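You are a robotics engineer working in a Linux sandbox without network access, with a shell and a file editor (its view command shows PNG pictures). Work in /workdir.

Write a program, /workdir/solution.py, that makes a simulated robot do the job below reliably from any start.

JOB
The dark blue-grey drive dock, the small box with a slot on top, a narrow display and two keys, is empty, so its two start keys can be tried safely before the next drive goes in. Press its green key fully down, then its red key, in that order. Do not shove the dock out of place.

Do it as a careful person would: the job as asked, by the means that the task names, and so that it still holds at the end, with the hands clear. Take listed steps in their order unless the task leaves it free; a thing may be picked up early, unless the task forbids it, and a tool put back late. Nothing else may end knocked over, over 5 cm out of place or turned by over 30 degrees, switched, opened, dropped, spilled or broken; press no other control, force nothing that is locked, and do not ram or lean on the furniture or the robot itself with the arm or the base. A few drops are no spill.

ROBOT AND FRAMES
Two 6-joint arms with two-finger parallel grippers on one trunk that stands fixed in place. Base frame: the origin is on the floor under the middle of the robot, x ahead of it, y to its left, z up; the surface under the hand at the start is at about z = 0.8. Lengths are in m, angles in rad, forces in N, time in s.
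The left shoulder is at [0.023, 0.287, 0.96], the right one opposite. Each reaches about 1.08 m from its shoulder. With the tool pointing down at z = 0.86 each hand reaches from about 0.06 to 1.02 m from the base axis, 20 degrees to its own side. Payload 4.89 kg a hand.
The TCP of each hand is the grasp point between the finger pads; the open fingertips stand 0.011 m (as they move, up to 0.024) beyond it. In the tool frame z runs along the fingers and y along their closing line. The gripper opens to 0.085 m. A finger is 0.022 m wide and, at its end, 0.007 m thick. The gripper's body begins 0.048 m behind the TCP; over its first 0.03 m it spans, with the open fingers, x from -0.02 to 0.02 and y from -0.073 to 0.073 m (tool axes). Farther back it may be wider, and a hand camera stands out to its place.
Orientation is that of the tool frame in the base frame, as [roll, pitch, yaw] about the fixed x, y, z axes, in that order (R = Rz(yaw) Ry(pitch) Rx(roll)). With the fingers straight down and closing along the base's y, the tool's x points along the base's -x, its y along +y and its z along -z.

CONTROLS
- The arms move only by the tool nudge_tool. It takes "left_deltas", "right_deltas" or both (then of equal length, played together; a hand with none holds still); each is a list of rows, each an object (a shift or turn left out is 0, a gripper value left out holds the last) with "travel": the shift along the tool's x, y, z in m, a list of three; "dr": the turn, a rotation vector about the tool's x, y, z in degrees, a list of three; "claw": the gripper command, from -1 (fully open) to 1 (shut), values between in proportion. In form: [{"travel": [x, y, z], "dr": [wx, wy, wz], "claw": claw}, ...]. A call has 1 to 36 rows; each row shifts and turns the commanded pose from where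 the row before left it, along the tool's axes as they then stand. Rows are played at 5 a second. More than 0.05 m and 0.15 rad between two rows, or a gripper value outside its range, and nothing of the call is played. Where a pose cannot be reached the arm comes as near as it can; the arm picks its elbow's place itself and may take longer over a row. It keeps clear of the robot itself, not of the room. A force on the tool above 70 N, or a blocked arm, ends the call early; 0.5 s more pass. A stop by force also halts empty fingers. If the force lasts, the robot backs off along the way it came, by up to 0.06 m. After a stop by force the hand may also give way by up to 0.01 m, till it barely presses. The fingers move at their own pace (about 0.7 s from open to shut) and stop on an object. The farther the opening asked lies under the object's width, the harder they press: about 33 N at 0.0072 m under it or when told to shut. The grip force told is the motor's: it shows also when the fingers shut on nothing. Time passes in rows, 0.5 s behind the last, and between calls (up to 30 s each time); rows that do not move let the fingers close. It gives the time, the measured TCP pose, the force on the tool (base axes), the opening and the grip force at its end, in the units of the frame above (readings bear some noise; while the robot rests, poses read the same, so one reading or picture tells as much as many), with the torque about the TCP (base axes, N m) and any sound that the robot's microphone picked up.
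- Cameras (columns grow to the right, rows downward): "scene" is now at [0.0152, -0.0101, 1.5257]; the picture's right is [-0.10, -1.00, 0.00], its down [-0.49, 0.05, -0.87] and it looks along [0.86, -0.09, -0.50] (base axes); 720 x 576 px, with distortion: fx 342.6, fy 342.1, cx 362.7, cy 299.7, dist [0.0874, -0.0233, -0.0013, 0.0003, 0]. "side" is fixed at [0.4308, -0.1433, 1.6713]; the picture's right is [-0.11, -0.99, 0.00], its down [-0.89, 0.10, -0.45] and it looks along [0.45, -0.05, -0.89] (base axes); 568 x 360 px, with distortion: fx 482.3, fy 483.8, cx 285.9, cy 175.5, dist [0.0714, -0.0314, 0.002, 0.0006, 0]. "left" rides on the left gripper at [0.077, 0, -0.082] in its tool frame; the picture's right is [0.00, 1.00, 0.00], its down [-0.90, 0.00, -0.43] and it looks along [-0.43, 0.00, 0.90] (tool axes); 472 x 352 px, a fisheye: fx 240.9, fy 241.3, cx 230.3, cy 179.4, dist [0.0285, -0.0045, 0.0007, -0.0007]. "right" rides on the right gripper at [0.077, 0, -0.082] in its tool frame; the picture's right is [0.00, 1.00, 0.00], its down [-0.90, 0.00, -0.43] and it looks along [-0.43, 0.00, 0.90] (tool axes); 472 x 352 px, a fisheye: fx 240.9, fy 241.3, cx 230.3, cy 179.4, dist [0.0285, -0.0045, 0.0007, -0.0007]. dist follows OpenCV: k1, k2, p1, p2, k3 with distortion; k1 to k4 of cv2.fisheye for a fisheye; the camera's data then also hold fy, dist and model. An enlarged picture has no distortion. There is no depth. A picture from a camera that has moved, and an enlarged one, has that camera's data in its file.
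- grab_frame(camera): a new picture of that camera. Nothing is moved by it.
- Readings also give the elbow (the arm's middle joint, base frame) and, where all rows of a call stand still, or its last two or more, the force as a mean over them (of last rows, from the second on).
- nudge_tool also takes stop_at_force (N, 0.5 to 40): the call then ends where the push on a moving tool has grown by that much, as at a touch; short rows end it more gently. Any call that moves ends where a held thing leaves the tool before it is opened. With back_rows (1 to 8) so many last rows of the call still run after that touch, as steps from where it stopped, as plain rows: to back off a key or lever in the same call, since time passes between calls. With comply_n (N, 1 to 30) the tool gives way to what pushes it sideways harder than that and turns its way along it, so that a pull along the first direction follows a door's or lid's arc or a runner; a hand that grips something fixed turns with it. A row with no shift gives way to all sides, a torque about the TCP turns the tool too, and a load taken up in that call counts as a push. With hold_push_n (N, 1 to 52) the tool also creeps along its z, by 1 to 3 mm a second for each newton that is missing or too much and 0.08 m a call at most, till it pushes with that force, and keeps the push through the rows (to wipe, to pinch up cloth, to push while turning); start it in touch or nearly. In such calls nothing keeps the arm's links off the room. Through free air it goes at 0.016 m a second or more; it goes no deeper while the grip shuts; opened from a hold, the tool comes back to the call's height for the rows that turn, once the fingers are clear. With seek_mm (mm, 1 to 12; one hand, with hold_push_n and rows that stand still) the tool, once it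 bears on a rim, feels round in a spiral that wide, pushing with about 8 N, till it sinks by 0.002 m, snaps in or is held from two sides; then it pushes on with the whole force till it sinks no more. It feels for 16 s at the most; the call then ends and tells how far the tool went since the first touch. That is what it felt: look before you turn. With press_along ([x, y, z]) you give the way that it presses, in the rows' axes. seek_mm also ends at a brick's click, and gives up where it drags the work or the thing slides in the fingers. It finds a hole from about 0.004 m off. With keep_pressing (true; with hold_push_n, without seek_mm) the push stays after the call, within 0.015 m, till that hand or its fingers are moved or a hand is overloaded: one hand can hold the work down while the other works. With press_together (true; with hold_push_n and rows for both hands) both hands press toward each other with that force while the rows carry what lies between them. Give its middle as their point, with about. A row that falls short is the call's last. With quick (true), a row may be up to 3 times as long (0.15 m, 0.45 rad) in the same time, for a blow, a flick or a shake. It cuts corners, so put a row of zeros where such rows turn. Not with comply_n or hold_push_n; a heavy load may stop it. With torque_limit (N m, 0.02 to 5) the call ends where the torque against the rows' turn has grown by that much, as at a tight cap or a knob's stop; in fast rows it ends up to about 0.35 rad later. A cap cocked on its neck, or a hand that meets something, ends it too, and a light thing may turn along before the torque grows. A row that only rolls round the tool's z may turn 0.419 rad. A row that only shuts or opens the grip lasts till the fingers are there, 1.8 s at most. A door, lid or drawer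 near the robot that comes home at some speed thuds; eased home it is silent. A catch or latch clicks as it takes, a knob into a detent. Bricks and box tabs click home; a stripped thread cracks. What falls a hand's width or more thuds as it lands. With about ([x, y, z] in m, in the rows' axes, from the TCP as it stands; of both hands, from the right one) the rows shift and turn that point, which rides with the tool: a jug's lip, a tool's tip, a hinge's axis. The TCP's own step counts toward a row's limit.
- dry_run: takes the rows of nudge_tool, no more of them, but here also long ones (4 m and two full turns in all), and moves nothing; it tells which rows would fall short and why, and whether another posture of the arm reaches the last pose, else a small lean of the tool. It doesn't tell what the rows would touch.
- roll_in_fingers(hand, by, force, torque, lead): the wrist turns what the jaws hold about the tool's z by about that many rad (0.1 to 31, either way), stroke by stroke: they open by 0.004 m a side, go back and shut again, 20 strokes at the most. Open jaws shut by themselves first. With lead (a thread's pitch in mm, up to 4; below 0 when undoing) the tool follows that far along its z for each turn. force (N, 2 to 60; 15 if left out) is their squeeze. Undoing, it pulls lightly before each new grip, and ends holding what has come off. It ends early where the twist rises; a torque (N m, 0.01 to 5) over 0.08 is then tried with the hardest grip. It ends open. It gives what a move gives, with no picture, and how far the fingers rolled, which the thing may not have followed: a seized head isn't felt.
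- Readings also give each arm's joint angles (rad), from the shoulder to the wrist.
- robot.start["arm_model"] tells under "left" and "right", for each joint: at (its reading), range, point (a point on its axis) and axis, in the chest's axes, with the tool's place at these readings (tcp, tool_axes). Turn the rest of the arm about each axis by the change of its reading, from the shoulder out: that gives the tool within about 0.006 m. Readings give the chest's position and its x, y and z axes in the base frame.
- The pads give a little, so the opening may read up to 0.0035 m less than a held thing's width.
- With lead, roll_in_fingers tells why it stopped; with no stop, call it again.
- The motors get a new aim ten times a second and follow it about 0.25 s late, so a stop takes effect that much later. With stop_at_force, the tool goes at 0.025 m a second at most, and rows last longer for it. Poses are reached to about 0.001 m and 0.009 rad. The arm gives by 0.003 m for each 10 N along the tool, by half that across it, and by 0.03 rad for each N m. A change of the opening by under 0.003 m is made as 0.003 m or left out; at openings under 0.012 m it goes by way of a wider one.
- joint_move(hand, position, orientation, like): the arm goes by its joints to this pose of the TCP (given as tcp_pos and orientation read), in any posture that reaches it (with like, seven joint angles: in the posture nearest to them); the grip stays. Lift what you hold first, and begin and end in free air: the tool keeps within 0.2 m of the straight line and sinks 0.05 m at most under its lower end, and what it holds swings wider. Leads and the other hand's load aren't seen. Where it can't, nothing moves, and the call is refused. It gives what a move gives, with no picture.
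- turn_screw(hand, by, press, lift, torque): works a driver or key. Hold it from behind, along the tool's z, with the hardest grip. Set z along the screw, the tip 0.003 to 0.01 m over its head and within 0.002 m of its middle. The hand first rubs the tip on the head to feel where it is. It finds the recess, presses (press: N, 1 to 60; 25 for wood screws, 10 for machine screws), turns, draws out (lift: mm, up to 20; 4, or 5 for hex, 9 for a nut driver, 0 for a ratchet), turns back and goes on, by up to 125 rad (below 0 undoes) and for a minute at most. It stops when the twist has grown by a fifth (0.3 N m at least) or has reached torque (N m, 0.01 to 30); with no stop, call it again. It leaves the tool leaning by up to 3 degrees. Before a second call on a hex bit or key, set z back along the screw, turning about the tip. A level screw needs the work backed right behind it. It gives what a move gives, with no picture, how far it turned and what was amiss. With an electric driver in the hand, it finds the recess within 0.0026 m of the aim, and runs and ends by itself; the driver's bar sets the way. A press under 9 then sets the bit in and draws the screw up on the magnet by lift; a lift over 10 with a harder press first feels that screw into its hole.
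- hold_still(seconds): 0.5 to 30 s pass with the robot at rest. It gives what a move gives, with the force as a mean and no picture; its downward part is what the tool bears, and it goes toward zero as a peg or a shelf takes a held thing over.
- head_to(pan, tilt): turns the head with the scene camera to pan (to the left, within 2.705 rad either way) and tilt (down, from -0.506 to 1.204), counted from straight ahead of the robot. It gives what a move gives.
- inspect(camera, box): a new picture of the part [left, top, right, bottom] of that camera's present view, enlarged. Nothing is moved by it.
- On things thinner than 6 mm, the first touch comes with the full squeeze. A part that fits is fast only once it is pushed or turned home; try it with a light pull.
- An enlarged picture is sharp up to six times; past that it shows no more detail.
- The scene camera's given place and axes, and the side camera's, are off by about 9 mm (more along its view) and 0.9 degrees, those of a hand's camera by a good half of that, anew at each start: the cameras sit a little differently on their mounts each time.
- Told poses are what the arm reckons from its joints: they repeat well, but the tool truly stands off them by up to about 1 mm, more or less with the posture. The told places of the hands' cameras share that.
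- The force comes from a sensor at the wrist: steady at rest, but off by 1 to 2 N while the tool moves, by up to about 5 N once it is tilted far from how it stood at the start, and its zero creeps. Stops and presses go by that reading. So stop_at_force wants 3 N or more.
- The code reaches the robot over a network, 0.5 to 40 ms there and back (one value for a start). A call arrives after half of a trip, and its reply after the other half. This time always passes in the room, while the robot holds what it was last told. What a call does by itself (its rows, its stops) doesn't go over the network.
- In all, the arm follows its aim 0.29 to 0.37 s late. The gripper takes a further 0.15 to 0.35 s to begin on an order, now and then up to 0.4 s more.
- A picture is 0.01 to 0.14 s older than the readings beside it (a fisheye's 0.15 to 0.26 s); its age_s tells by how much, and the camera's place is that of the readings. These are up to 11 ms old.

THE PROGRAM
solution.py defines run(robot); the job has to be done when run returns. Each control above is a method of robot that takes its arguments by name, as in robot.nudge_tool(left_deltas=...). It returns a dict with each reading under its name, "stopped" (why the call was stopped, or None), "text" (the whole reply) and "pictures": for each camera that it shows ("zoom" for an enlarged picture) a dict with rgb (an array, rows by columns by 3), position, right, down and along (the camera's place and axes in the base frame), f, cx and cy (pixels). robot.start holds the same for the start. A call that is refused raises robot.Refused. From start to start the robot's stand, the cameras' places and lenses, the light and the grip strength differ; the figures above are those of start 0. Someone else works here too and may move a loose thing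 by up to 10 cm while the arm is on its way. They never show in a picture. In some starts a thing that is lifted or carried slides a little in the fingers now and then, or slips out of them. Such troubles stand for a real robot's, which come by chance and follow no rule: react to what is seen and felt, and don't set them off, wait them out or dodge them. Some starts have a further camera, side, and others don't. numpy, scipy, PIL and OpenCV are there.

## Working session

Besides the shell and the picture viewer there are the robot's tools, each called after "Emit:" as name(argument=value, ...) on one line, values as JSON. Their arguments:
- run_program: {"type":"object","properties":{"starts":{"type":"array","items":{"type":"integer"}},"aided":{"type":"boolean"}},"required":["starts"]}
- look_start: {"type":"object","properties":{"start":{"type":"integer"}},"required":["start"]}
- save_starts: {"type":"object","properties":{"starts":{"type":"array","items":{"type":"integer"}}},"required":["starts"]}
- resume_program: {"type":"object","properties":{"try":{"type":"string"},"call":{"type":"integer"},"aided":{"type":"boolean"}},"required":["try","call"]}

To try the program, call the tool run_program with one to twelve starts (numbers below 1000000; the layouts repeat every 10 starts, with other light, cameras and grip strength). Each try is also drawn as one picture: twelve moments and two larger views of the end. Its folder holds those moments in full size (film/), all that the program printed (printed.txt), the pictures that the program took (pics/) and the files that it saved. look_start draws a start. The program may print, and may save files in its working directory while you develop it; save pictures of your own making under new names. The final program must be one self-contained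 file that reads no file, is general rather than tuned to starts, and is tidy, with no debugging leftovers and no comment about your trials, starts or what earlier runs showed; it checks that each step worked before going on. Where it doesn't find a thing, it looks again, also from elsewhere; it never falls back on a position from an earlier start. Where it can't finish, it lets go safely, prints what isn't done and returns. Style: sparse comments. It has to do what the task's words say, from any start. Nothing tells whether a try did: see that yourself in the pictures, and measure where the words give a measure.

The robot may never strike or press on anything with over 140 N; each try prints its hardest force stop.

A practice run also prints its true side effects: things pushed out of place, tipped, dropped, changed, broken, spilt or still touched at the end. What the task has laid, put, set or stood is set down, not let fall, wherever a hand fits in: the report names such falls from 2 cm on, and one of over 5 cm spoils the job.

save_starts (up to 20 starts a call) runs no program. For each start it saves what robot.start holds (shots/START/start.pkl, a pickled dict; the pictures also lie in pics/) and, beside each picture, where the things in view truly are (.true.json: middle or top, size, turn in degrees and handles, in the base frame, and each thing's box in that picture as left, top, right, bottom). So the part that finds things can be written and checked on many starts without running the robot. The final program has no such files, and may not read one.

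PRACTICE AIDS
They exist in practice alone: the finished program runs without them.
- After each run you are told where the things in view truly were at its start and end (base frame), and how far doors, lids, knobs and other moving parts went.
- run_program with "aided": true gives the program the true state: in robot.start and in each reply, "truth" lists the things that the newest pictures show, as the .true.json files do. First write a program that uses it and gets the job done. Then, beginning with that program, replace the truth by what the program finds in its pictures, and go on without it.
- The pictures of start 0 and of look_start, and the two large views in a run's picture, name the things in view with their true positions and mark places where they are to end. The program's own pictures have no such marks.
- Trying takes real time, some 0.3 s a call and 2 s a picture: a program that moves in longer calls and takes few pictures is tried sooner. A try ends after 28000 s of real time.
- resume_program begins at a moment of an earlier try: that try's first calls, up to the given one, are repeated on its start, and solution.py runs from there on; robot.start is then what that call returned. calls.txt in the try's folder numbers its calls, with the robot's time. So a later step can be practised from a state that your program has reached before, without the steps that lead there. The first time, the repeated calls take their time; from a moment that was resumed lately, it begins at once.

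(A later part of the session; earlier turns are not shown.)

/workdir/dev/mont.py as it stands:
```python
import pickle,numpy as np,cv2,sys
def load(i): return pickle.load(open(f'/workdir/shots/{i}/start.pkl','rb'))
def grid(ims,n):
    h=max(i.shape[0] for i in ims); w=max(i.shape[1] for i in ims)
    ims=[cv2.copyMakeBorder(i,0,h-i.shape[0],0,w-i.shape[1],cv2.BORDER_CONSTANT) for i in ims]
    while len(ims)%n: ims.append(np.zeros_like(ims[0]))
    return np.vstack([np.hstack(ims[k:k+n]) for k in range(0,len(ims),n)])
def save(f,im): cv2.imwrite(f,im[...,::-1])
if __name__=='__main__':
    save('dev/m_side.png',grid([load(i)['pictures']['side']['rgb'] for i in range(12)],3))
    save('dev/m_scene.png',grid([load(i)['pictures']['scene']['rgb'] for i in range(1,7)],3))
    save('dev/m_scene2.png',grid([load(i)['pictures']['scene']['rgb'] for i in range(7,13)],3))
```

View /workdir/dev/z.png

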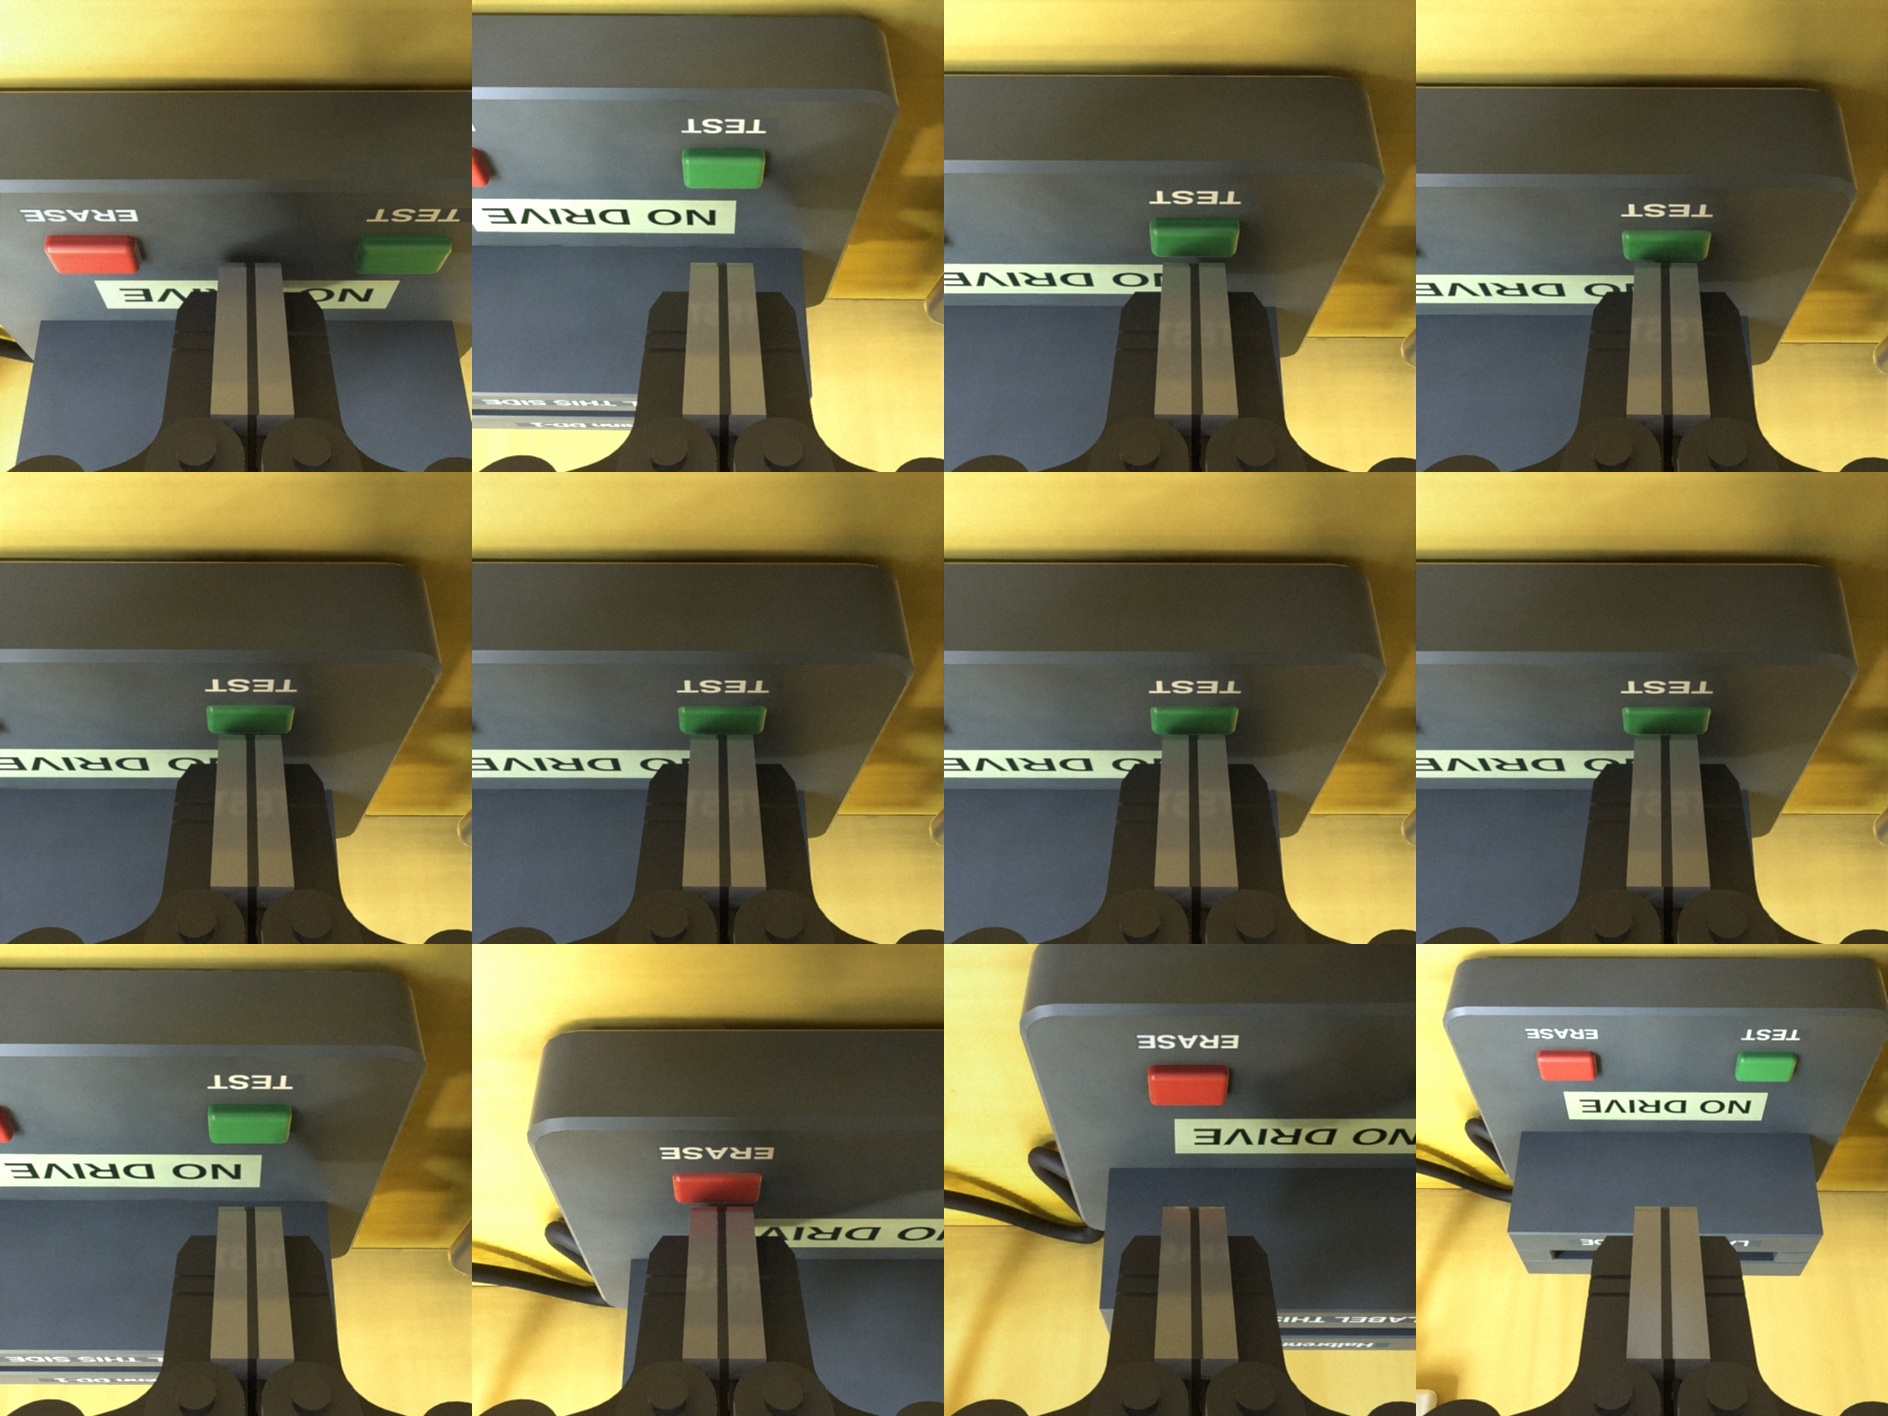

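```bash
cd /workdir; python3 -c "
import pickle
L=pickle.load(open('runs/003_start0/log.pkl','rb'))
for s in L:
    if 'click' in s['text']: print({k:v for k,v in s.items() if k not in('truth',)}); break
print([k for k in L[5]])
"; grep -n "" runs/002_start0/printed.txt | grep -i reach
cat > solution.py <<'E'
"""Press the drive dock's green key fully down, then its red key."""
from collections import namedtuple

import cv2
import numpy as np
from scipy.optimize import least_squares
from scipy.spatial.transform import Rotation as Rot

UP = np.array([0.0, 0.0, 1.0])
KEY_Z_GUESS = 0.82                    # a little over the bench; refined by triangulation
KEY_GAP = (0.042, 0.072)              # m between the two keys
KEY_AREA = (70.0, 480.0)              # mm^2 of a key in a top view
TIP = np.array([0.011, 0.0, 0.024])   # tool frame: lowest edge of the shut, leaning fingers
PRESS_LEAN = 32.0                     # degrees; keeps the wrist out from under a shelf
HOVER = 0.024
PRESS_STEP = 0.002
PRESS_FORCE = 6.0
GUARD_FORCE = 12.0

# A view is (lean, swing, the place of the keys' middle in the tool frame).
FAR_VIEW = (35.0, 0.0, (0.0, 0.0, 0.19))
NEAR_VIEWS = ((40.0, 24.0, (0.02, -0.035, 0.11)),
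              (40.0, 24.0, (0.03, 0.035, 0.085)),
              (40.0, -24.0, (0.02, 0.035, 0.11)),
              (40.0, -24.0, (0.03, -0.035, 0.085)),
              (45.0, 0.0, (0.03, 0.0, 0.08)),
              (30.0, 0.0, (0.022, 0.0, 0.055)))
HEAD_VIEWS = ((0.0, 0.72), (-0.5, 0.72), (0.5, 0.72), (0.0, 1.1), (-0.7, 1.1), (0.7, 1.1))

Camera = namedtuple("Camera", "position axes")
Sighting = namedtuple("Sighting", "camera rays")


class Trouble(Exception):
    """A step did not work."""


def unit(v):
    return v / np.linalg.norm(v, axis=-1, keepdims=True)


def told_camera(picture):
    axes = np.column_stack([picture[name] for name in ("right", "down", "along")])
    return Camera(np.array(picture["position"], float), Rot.from_matrix(axes).as_matrix())


def remounted(camera, mount):
    """The camera, shifted by mount[:3] and turned by mount[3:] in its own axes."""
    return Camera(camera.position + camera.axes @ mount[:3],
                  camera.axes @ Rot.from_rotvec(mount[3:]).as_matrix())


def project(picture, camera, points):
    """Columns and rows of the points; -1 for those far outside the view."""
    x, y, z = np.moveaxis((points - camera.position) @ camera.axes, -1, 0)
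    ahead = z > 0.3 * np.hypot(x, y)
    z = np.where(ahead, z, 1.0)
    x, y = x / z, y / z
    r2 = x * x + y * y
    k = picture.get("dist")
    if picture.get("model") == "fisheye":
        r = np.sqrt(r2) + 1e-9
        angle = np.arctan(r)
        scale = angle / r * np.polyval([k[3], k[2], k[1], k[0], 1.0], angle ** 2)
        x, y = x * scale, y * scale
    elif k is not None:
        ahead &= r2 < 2.0
        scale = np.polyval([k[4], k[1], k[0], 1.0], r2)
        x, y = (x * scale + 2 * k[2] * x * y + k[3] * (r2 + 2 * x * x),
                y * scale + 2 * k[3] * x * y + k[2] * (r2 + 2 * y * y))
    column = picture["cx"] + picture["f"] * x
    row = picture["cy"] + picture.get("fy", picture["f"]) * y
    return np.where(ahead, column, -1.0), np.where(ahead, row, -1.0)


def top_view(picture, camera, centre, reach):
    """The picture laid on the level plane through centre, 1 mm a pixel (columns x, rows y)."""
    steps = np.arange(-reach, reach, 0.001)
    x, y = np.meshgrid(centre[0] + steps, centre[1] + steps)
    column, row = project(picture, camera, np.dstack([x, y, np.full_like(x, centre[2])]))
    rgb = cv2.GaussianBlur(np.ascontiguousarray(picture["rgb"], np.uint8), (0, 0), 0.6)
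    return cv2.remap(rgb, column.astype(np.float32), row.astype(np.float32), cv2.INTER_LINEAR)


def key_blobs(strength, threshold):
    """(middle, area, strength) of each key-sized patch, cut at half its own height."""
    count, labels, stats, _ = cv2.connectedComponentsWithStats((strength > threshold).astype(np.uint8))
    blobs = []
    for i in range(1, count):
        left, top, width, height, area = stats[i]
        if area < 30 or max(width, height) > 34:
            continue
        window = np.s_[max(top - 4, 0):top + height + 4, max(left - 4, 0):left + width + 4]
        patch, own = strength[window], labels[window] == i
        peak = np.percentile(patch[own], 70)
        weight = np.clip((patch / peak - 0.35) / 0.3, 0, 1)
        weight *= cv2.dilate(own.astype(np.uint8), np.ones((5, 5), np.uint8))
        if KEY_AREA[0] < weight.sum() < KEY_AREA[1]:
            rows, columns = np.mgrid[:patch.shape[0], :patch.shape[1]]
            middle = np.array([(weight * columns).sum(), (weight * rows).sum()]) / weight.sum()
            blobs.append((middle + [window[1].start, window[0].start], weight.sum(), peak))
    return blobs


def strip(view, green, red, along, across):
    """Colours of a rectangle: along in shares of the way from green to red, across in mm."""
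    way = red - green
    normal = unit(np.array([-way[1], way[0]]))
    a, b = np.meshgrid(np.linspace(*along, 24), np.linspace(*across, 8))
    points = (green + a[..., None] * way + b[..., None] * normal).astype(np.float32)
    return cv2.remap(view, points[..., 0], points[..., 1], cv2.INTER_LINEAR).reshape(-1, 3).astype(float)


def on_dock(view, green, red):
    """Whether the two patches lie on a plain dark panel beside a pale display."""
    panel = strip(view, green, red, (0.3, 0.7), (-4, 4)).mean(axis=1) + 8
    display = max(np.percentile(strip(view, green, red, (0.15, 0.85), side).mean(axis=1), 75)
                  for side in ((12, 23), (-23, -12))) + 8
    low, middle, high = np.percentile(panel, [10, 50, 90])
    return display > 1.35 * middle and high < 1.7 * low


def find_keys(picture, camera, centre, reach):
    """The middles of the green and the red key on the level plane through centre, or None."""
    view = top_view(picture, camera, centre, reach)
    # Colour ratios against the surroundings do not depend on the light or the camera's cast.
    tone = cv2.GaussianBlur(np.log(view + np.float32(8)), (0, 0), 0.7)
    tone -= np.log(cv2.medianBlur(view, 35) + np.float32(8))
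    r, g, b = np.moveaxis(tone, -1, 0)
    greens = key_blobs(np.minimum(g - r, 1.5 * (g - b)), 0.25)
    reds = key_blobs(np.minimum(r - g, r - b), 0.4)
    best, best_score = None, 0.0
    for green, green_area, green_peak in greens:
        for red, red_area, red_peak in reds:
            likeness = min(green_area, red_area) / max(green_area, red_area)
            score = likeness * green_peak * red_peak
            if (KEY_GAP[0] < np.linalg.norm(red - green) / 1000 < KEY_GAP[1] and likeness > 0.5
                    and score > best_score and on_dock(view, green, red)):
                best, best_score = np.array([green, red]), score
    if best is None:
        return None
    return centre + np.column_stack([best / 1000 - reach, np.zeros(2)])


def triangulate(sightings, keys):
    """Fit the keys and the hand camera's mounting error; also give the worst miss of a ray."""
    def unpack(p):
        return np.column_stack([p[:4].reshape(2, 2), [p[4], p[4]]]), p[5:]

    def misses(p):
        points, mount = unpack(p)
        cameras = [remounted(s.camera, mount) for s in sightings]
        return np.array([np.cross((points - c.position) @ c.axes, s.rays)
                         for c, s in zip(cameras, sightings)])

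    def residuals(p):
        return np.r_[misses(p).ravel() / 0.0004, p[5:8] / 0.005, p[8:] / 0.008]

    fit = least_squares(residuals, np.r_[keys[:, :2].ravel(), keys[0, 2], np.zeros(6)], x_scale=0.001)
    return (*unpack(fit.x), np.linalg.norm(misses(fit.x), axis=-1).max())


def heading(keys):
    """The yaw that points away from the robot, square to the row of keys."""
    dx, dy, _ = keys[0] - keys[1]
    return np.clip((np.degrees(np.arctan2(dy, dx)) % 180) - 90, -20, 20)


def leaning(lean, yaw):
    return Rot.from_euler("yz", [180 - lean, yaw], degrees=True)


class Arm:
    def __init__(self, robot, side, state):
        self.robot, self.side, self.state = robot, side, state

    def read(self, name):
        return np.array(self.state[f"{self.side}_{name}"], float)

    @property
    def position(self):
        return self.read("tcp_pos")

    @property
    def rotation(self):
        return Rot.from_euler("xyz", self.read("orientation"))

    def play(self, rows, **options):
        still = [{"travel": [0.0, 0.0, 0.0]}] * 3
        self.state = self.robot.nudge_tool(**{f"{self.side}_deltas": rows + still}, **options)
        if self.state["stopped"]:
            raise Trouble(f"the {self.side} arm was stopped: {self.state['stopped']}")

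    def shift(self, way):
        count = int(np.linalg.norm(way) / 0.015) + 1
        self.play([{"travel": self.rotation.inv().apply(way / count).tolist()}] * count)

    def go(self, position, rotation, **options):
        """Straight to a TCP pose, with the fingers shut."""
        for _ in range(3):
            way, start = position - self.position, self.rotation
            turn = (start.inv() * rotation).as_rotvec()
            count = int(max(np.linalg.norm(way) / 0.025, np.linalg.norm(turn) / 0.08)) + 1
            rows = [{"travel": (start * Rot.from_rotvec(turn * i / count)).inv().apply(way / count).tolist(),
                     "dr": np.degrees(turn / count).tolist(), "claw": 1} for i in range(count)]
            self.play(rows[:33], **options)
            if (np.linalg.norm(position - self.position) < 0.003
                    and (self.rotation.inv() * rotation).magnitude() < 0.03):
                return
        raise Trouble(f"the {self.side} hand does not reach {np.round(position, 3)}")

    def draw_back(self, distance):
        """Level toward the shoulder, through the room that the arm already takes up."""
        shoulder = np.array(self.robot.start["arm_model"][self.side]["point"][0], float)
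        way = (shoulder - self.position) * [1, 1, 0]
        self.shift(unit(way) * np.clip(np.linalg.norm(way) - 0.38, 0, distance))

    def picture(self):
        return self.robot.grab_frame(camera=self.side)["pictures"][self.side]


def run(robot):
    arms = {side: Arm(robot, side, robot.start) for side in ("left", "right")}
    height, width = robot.start["pictures"]["scene"]["rgb"].shape[:2]
    robot.head_to(pan=0.0, tilt=0.72)
    picture = robot.inspect(camera="scene", box=[width // 3, height // 3, 2 * width // 3, 2 * height // 3])["pictures"]["zoom"]
    cam = told_camera(picture)
    centre = cam.position + cam.axes[:, 2] * (KEY_Z_GUESS - cam.position[2]) / cam.axes[2, 2]
    keys = find_keys(picture, cam, centre, 0.4)
    print("head", keys)
    if keys is None:
        return
    side, other = ("left", "right") if keys[:, 1].mean() > 0 else ("right", "left")
    arm = arms[side]
    arms[other].draw_back(0.12)
    sightings = []
    for i, (lean, swing, place) in enumerate((FAR_VIEW,) + NEAR_VIEWS):
        R = leaning(lean, heading(keys) + swing)
        arm.go(keys.mean(axis=0) - R.apply(place), R)
        picture = arm.picture()
        cam = told_camera(picture)
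        seen = find_keys(picture, cam, keys.mean(axis=0), 0.16)
        print(i, side, None if seen is None else seen.round(4).tolist(), arm.read("joint angles"))
        if seen is not None:
            sightings.append(Sighting(cam, unit((seen - cam.position) @ cam.axes)))
            if i == 0:
                keys = seen
    keys, mount, miss = triangulate(sightings, keys)
    print(keys.round(4).tolist(), mount.round(4), miss)
E
cat > dev/t1.py <<'E'
import sys,json,glob; sys.path.insert(0,'/workdir'); sys.path.insert(0,'/workdir/dev')
from solution import *
from mont import load
TRUE={0:(0.932,-0.06),1:(0.882,0.04),2:(0.882,-0.01)}
def true_keys(start):
    x,y=TRUE[start%10%3]; return np.array([[x,y+0.028,0.8235],[x,y-0.028,0.8235]])
def pic(f):
    p=json.load(open(f[:-4]+'.json')); p['rgb']=cv2.imread(f)[...,::-1]; return p
if __name__=='__main__':
  for i in range(20):
    out=[]
    for c,p in load(i)['pictures'].items():
        k=find_keys(p,told_camera(p),np.array([0.7,0,0.82]),0.45)
        out.append((c,None if k is None else ((k-true_keys(i))[:,:2]*1000).round().astype(int).ravel().tolist()))
    print(i,out)
  for f in sorted(glob.glob('/workdir/runs/00[23]*/pics/0*.png')):
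    p=pic(f); k=find_keys(p,told_camera(p),np.array([0.9,0,0.8235]),0.3)
    print(f[-28:],None if k is None else ((k-true_keys(0))[:,:2]*1000).round(1).ravel().tolist())
E
time python3 dev/t1.py
```

```text
{'stopped': None, 'text': "time: 23.0\nleft_tcp_pos: [0.5413, 0.1467, 1.0714]\nleft_orientation: [3.141, 0.002, -3.141]\nleft_contact_force: [-0.1, 0.2, -0.1]\nleft_mean force: [0.15, 0.27, -0.11]\nleft_moment: [-0.03, 0.01, 0.03]\nleft_grip_width: 0.0851\nleft_gripper_force: 0.0\nleft_joint angles: [0.272, 0.12, 0.0, 1.627, 1.749, 1.571, 0.272]\nleft_elbow: [0.1069, 0.3999, 1.382]\nright_tcp_pos: [0.931, -0.0324, 0.8492]\nright_orientation: [3.138, 0.527, -3.136]\nright_contact_force: [0.4, -0.5, 1.1]\nright_mean force: [0.45, -0.67, 0.95]\nright_moment: [0.08, -0.06, 0.04]\nright_grip_width: 0.0\nright_gripper_force: 23.0\nright_joint angles: [0.316, 1.103, 0.0, 0.838, 2.449, 1.721, 0.271]\nright_elbow: [0.4181, -0.2952, 1.152]\nright joints allow a turn about the tool's z of: [2.793, -3.316]\nchest position: [0.0001, 0.0001, 0.96]\nchest axes: [[1.0, 0.0, 0.0], [0.0, 1.0, 0.0], [0.0, 0.0, 1.0]]\nhead pan, tilt: [-0.099, 0.52]\nheard: click", 'time': 23.0, 'left_tcp_pos': [0.5413, 0.1467, 1.0714], 'left_orientation': [3.141, 0.002, -3.141], 'left_contact_force': [-0.1, 0.2, -0.1], 'left_mean force': [0.15, 0.27, -0.11], 'left_moment': [-0.03, 0.01, 0.03], 'left_grip_width': 0.0851, 'left_gripper_force': 0.0, 'left_joint angles': [0.272, 0.12, 0.0, 1.627, 1.749, 1.571, 0.272], 'left_elbow': [0.1069, 0.3999, 1.382], 'right_tcp_pos': [0.931, -0.0324, 0.8492], 'right_orientation': [3.138, 0.527, -3.136], 'right_contact_force': [0.4, -0.5, 1.1], 'right_mean force': [0.45, -0.67, 0.95], 'right_moment': [0.08, -0.06, 0.04], 'right_grip_width': 0.0, 'right_gripper_force':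 23.0, 'right_joint angles': [0.316, 1.103, 0.0, 0.838, 2.449, 1.721, 0.271], 'right_elbow': [0.4181, -0.2952, 1.152], "right joints allow a turn about the tool's z of": [2.793, -3.316], 'chest position': [0.0001, 0.0001, 0.96], 'chest axes': [[1.0, 0.0, 0.0], [0.0, 1.0, 0.0], [0.0, 0.0, 1.0]], 'head pan, tilt': [-0.099, 0.52], 'heard': 'click', 'pictures': {}}
['stopped', 'text', '2.69 times; it has an f, cx and cy of its own', 'truth', 'pictures']
3:every row is in reach
26:every row is in reach
49:every row is in reach
0 [('scene', None), ('right', None), ('left', [6, -13, 7, -10]), ('side', [2, 9, 1, 8])]
1 [('scene', None), ('right', None), ('left', None), ('side', [11, 8, 12, 7])]
2 [('scene', None), ('right', None), ('left', None), ('side', [2, 6, 3, 5])]
3 [('scene', None), ('right', None), ('left', [5, -6, 6, -3]), ('side', [19, 6, 19, 6])]
4 [('scene', None), ('right', None), ('left', None), ('side', [2, 10, 2, 9])]
5 [('scene', None), ('right', [6, -1, 6, -3]), ('left', None), ('side', [10, 1, 10, 1])]
6 [('scene', None), ('right', [4, 1, 4, 1]), ('left', None), ('side', [14, -1, 14, -2])]
7 [('scene', None), ('right', None), ('left', None), ('side', [11, 4, 11, 3])]
8 [('scene', None), ('right', None), ('left', None), ('side', [14, -3, 15, -3])]
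9 [('scene', None), ('right', None), ('left', None), ('side', [-5, 7, -6, 7])]
10 [('scene', None), ('right', [1, 7, 1, 5]), ('left', None), ('side', [-8, 0, -7, -1])]
11 [('scene', None), ('right', [11, 4, 11, 3]), ('left', None), ('side', [11, 12, 10, 11])]
12 [('scene', None), ('right', [8, 3, 7, 1]), ('left', None), ('side', [6, 6, 6, 6])]
13 [('scene', None), ('right', None), ('left', None), ('side', [2, 13, 3, 12])]
14 [('scene', None), ('right', [7, 3, 6, 5]), ('left', None), ('side', [-6, 1, -6, 0])]
15 [('scene', None), ('right', [3, 11, 5, 9]), ('left', None), ('side', [-1, 0, -2, 0])]
16 [('scene', None), ('right', None), ('left', [-12, 5, -12, 7]), ('side', [15, -3, 16, -5])]
17 [('scene', None), ('right', None), ('left', [11, -5, 13, -8]), ('side', [-2, 4, -2, 4])]
18 [('scene', None), ('right', None), ('left', None), ('side', [-3, -2, -3, -3])]
19 [('scene', None), ('right', None), ('left', None), ('side', [6, -5, 6, -6])]
002_start0/pics/000_left.png [1.0, -10.6, 2.2, -7.6]
02_start0/pics/000_right.png None
02_start0/pics/000_scene.png None
002_start0/pics/000_side.png [-0.4, 8.4, -1.1, 7.7]
002_start0/pics/001_zoom.png [1.2, 21.7, 1.0, 21.5]
02_start0/pics/004_right.png None
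002_start0/pics/005_zoom.png None
02_start0/pics/008_right.png [14.9, 4.9, 14.8, 1.2]
002_start0/pics/009_zoom.png [15.5, 5.2, 15.0, 2.0]
02_start0/pics/013_right.png [13.6, 4.5, 13.5, -0.2]
002_start0/pics/014_zoom.png [14.1, 4.9, 13.9, 0.6]
002_start0/pics/015_side.png None
02_start0/pics/016_scene.png None
003_start0/pics/000_left.png [1.0, -10.6, 2.2, -7.6]
03_start0/pics/000_right.png None
03_start0/pics/000_scene.png None
003_start0/pics/000_side.png [-0.4, 8.4, -1.1, 7.7]
003_start0/pics/008_zoom.png None
003_start0/pics/011_zoom.png None
003_start0/pics/018_zoom.png None
003_start0/pics/024_zoom.png None
003_start0/pics/030_zoom.png None
003_start0/pics/035_zoom.png None
003_start0/pics/041_zoom.png None
003_start0/pics/043_zoom.png None
003_start0/pics/046_zoom.png None
003_start0/pics/051_zoom.png None
003_start0/pics/053_zoom.png None
003_start0/pics/055_zoom.png [7.9, 4.1, 7.6, 1.5]
real	0m17.974s
user	0m16.541s
sys	0m2.059s
```

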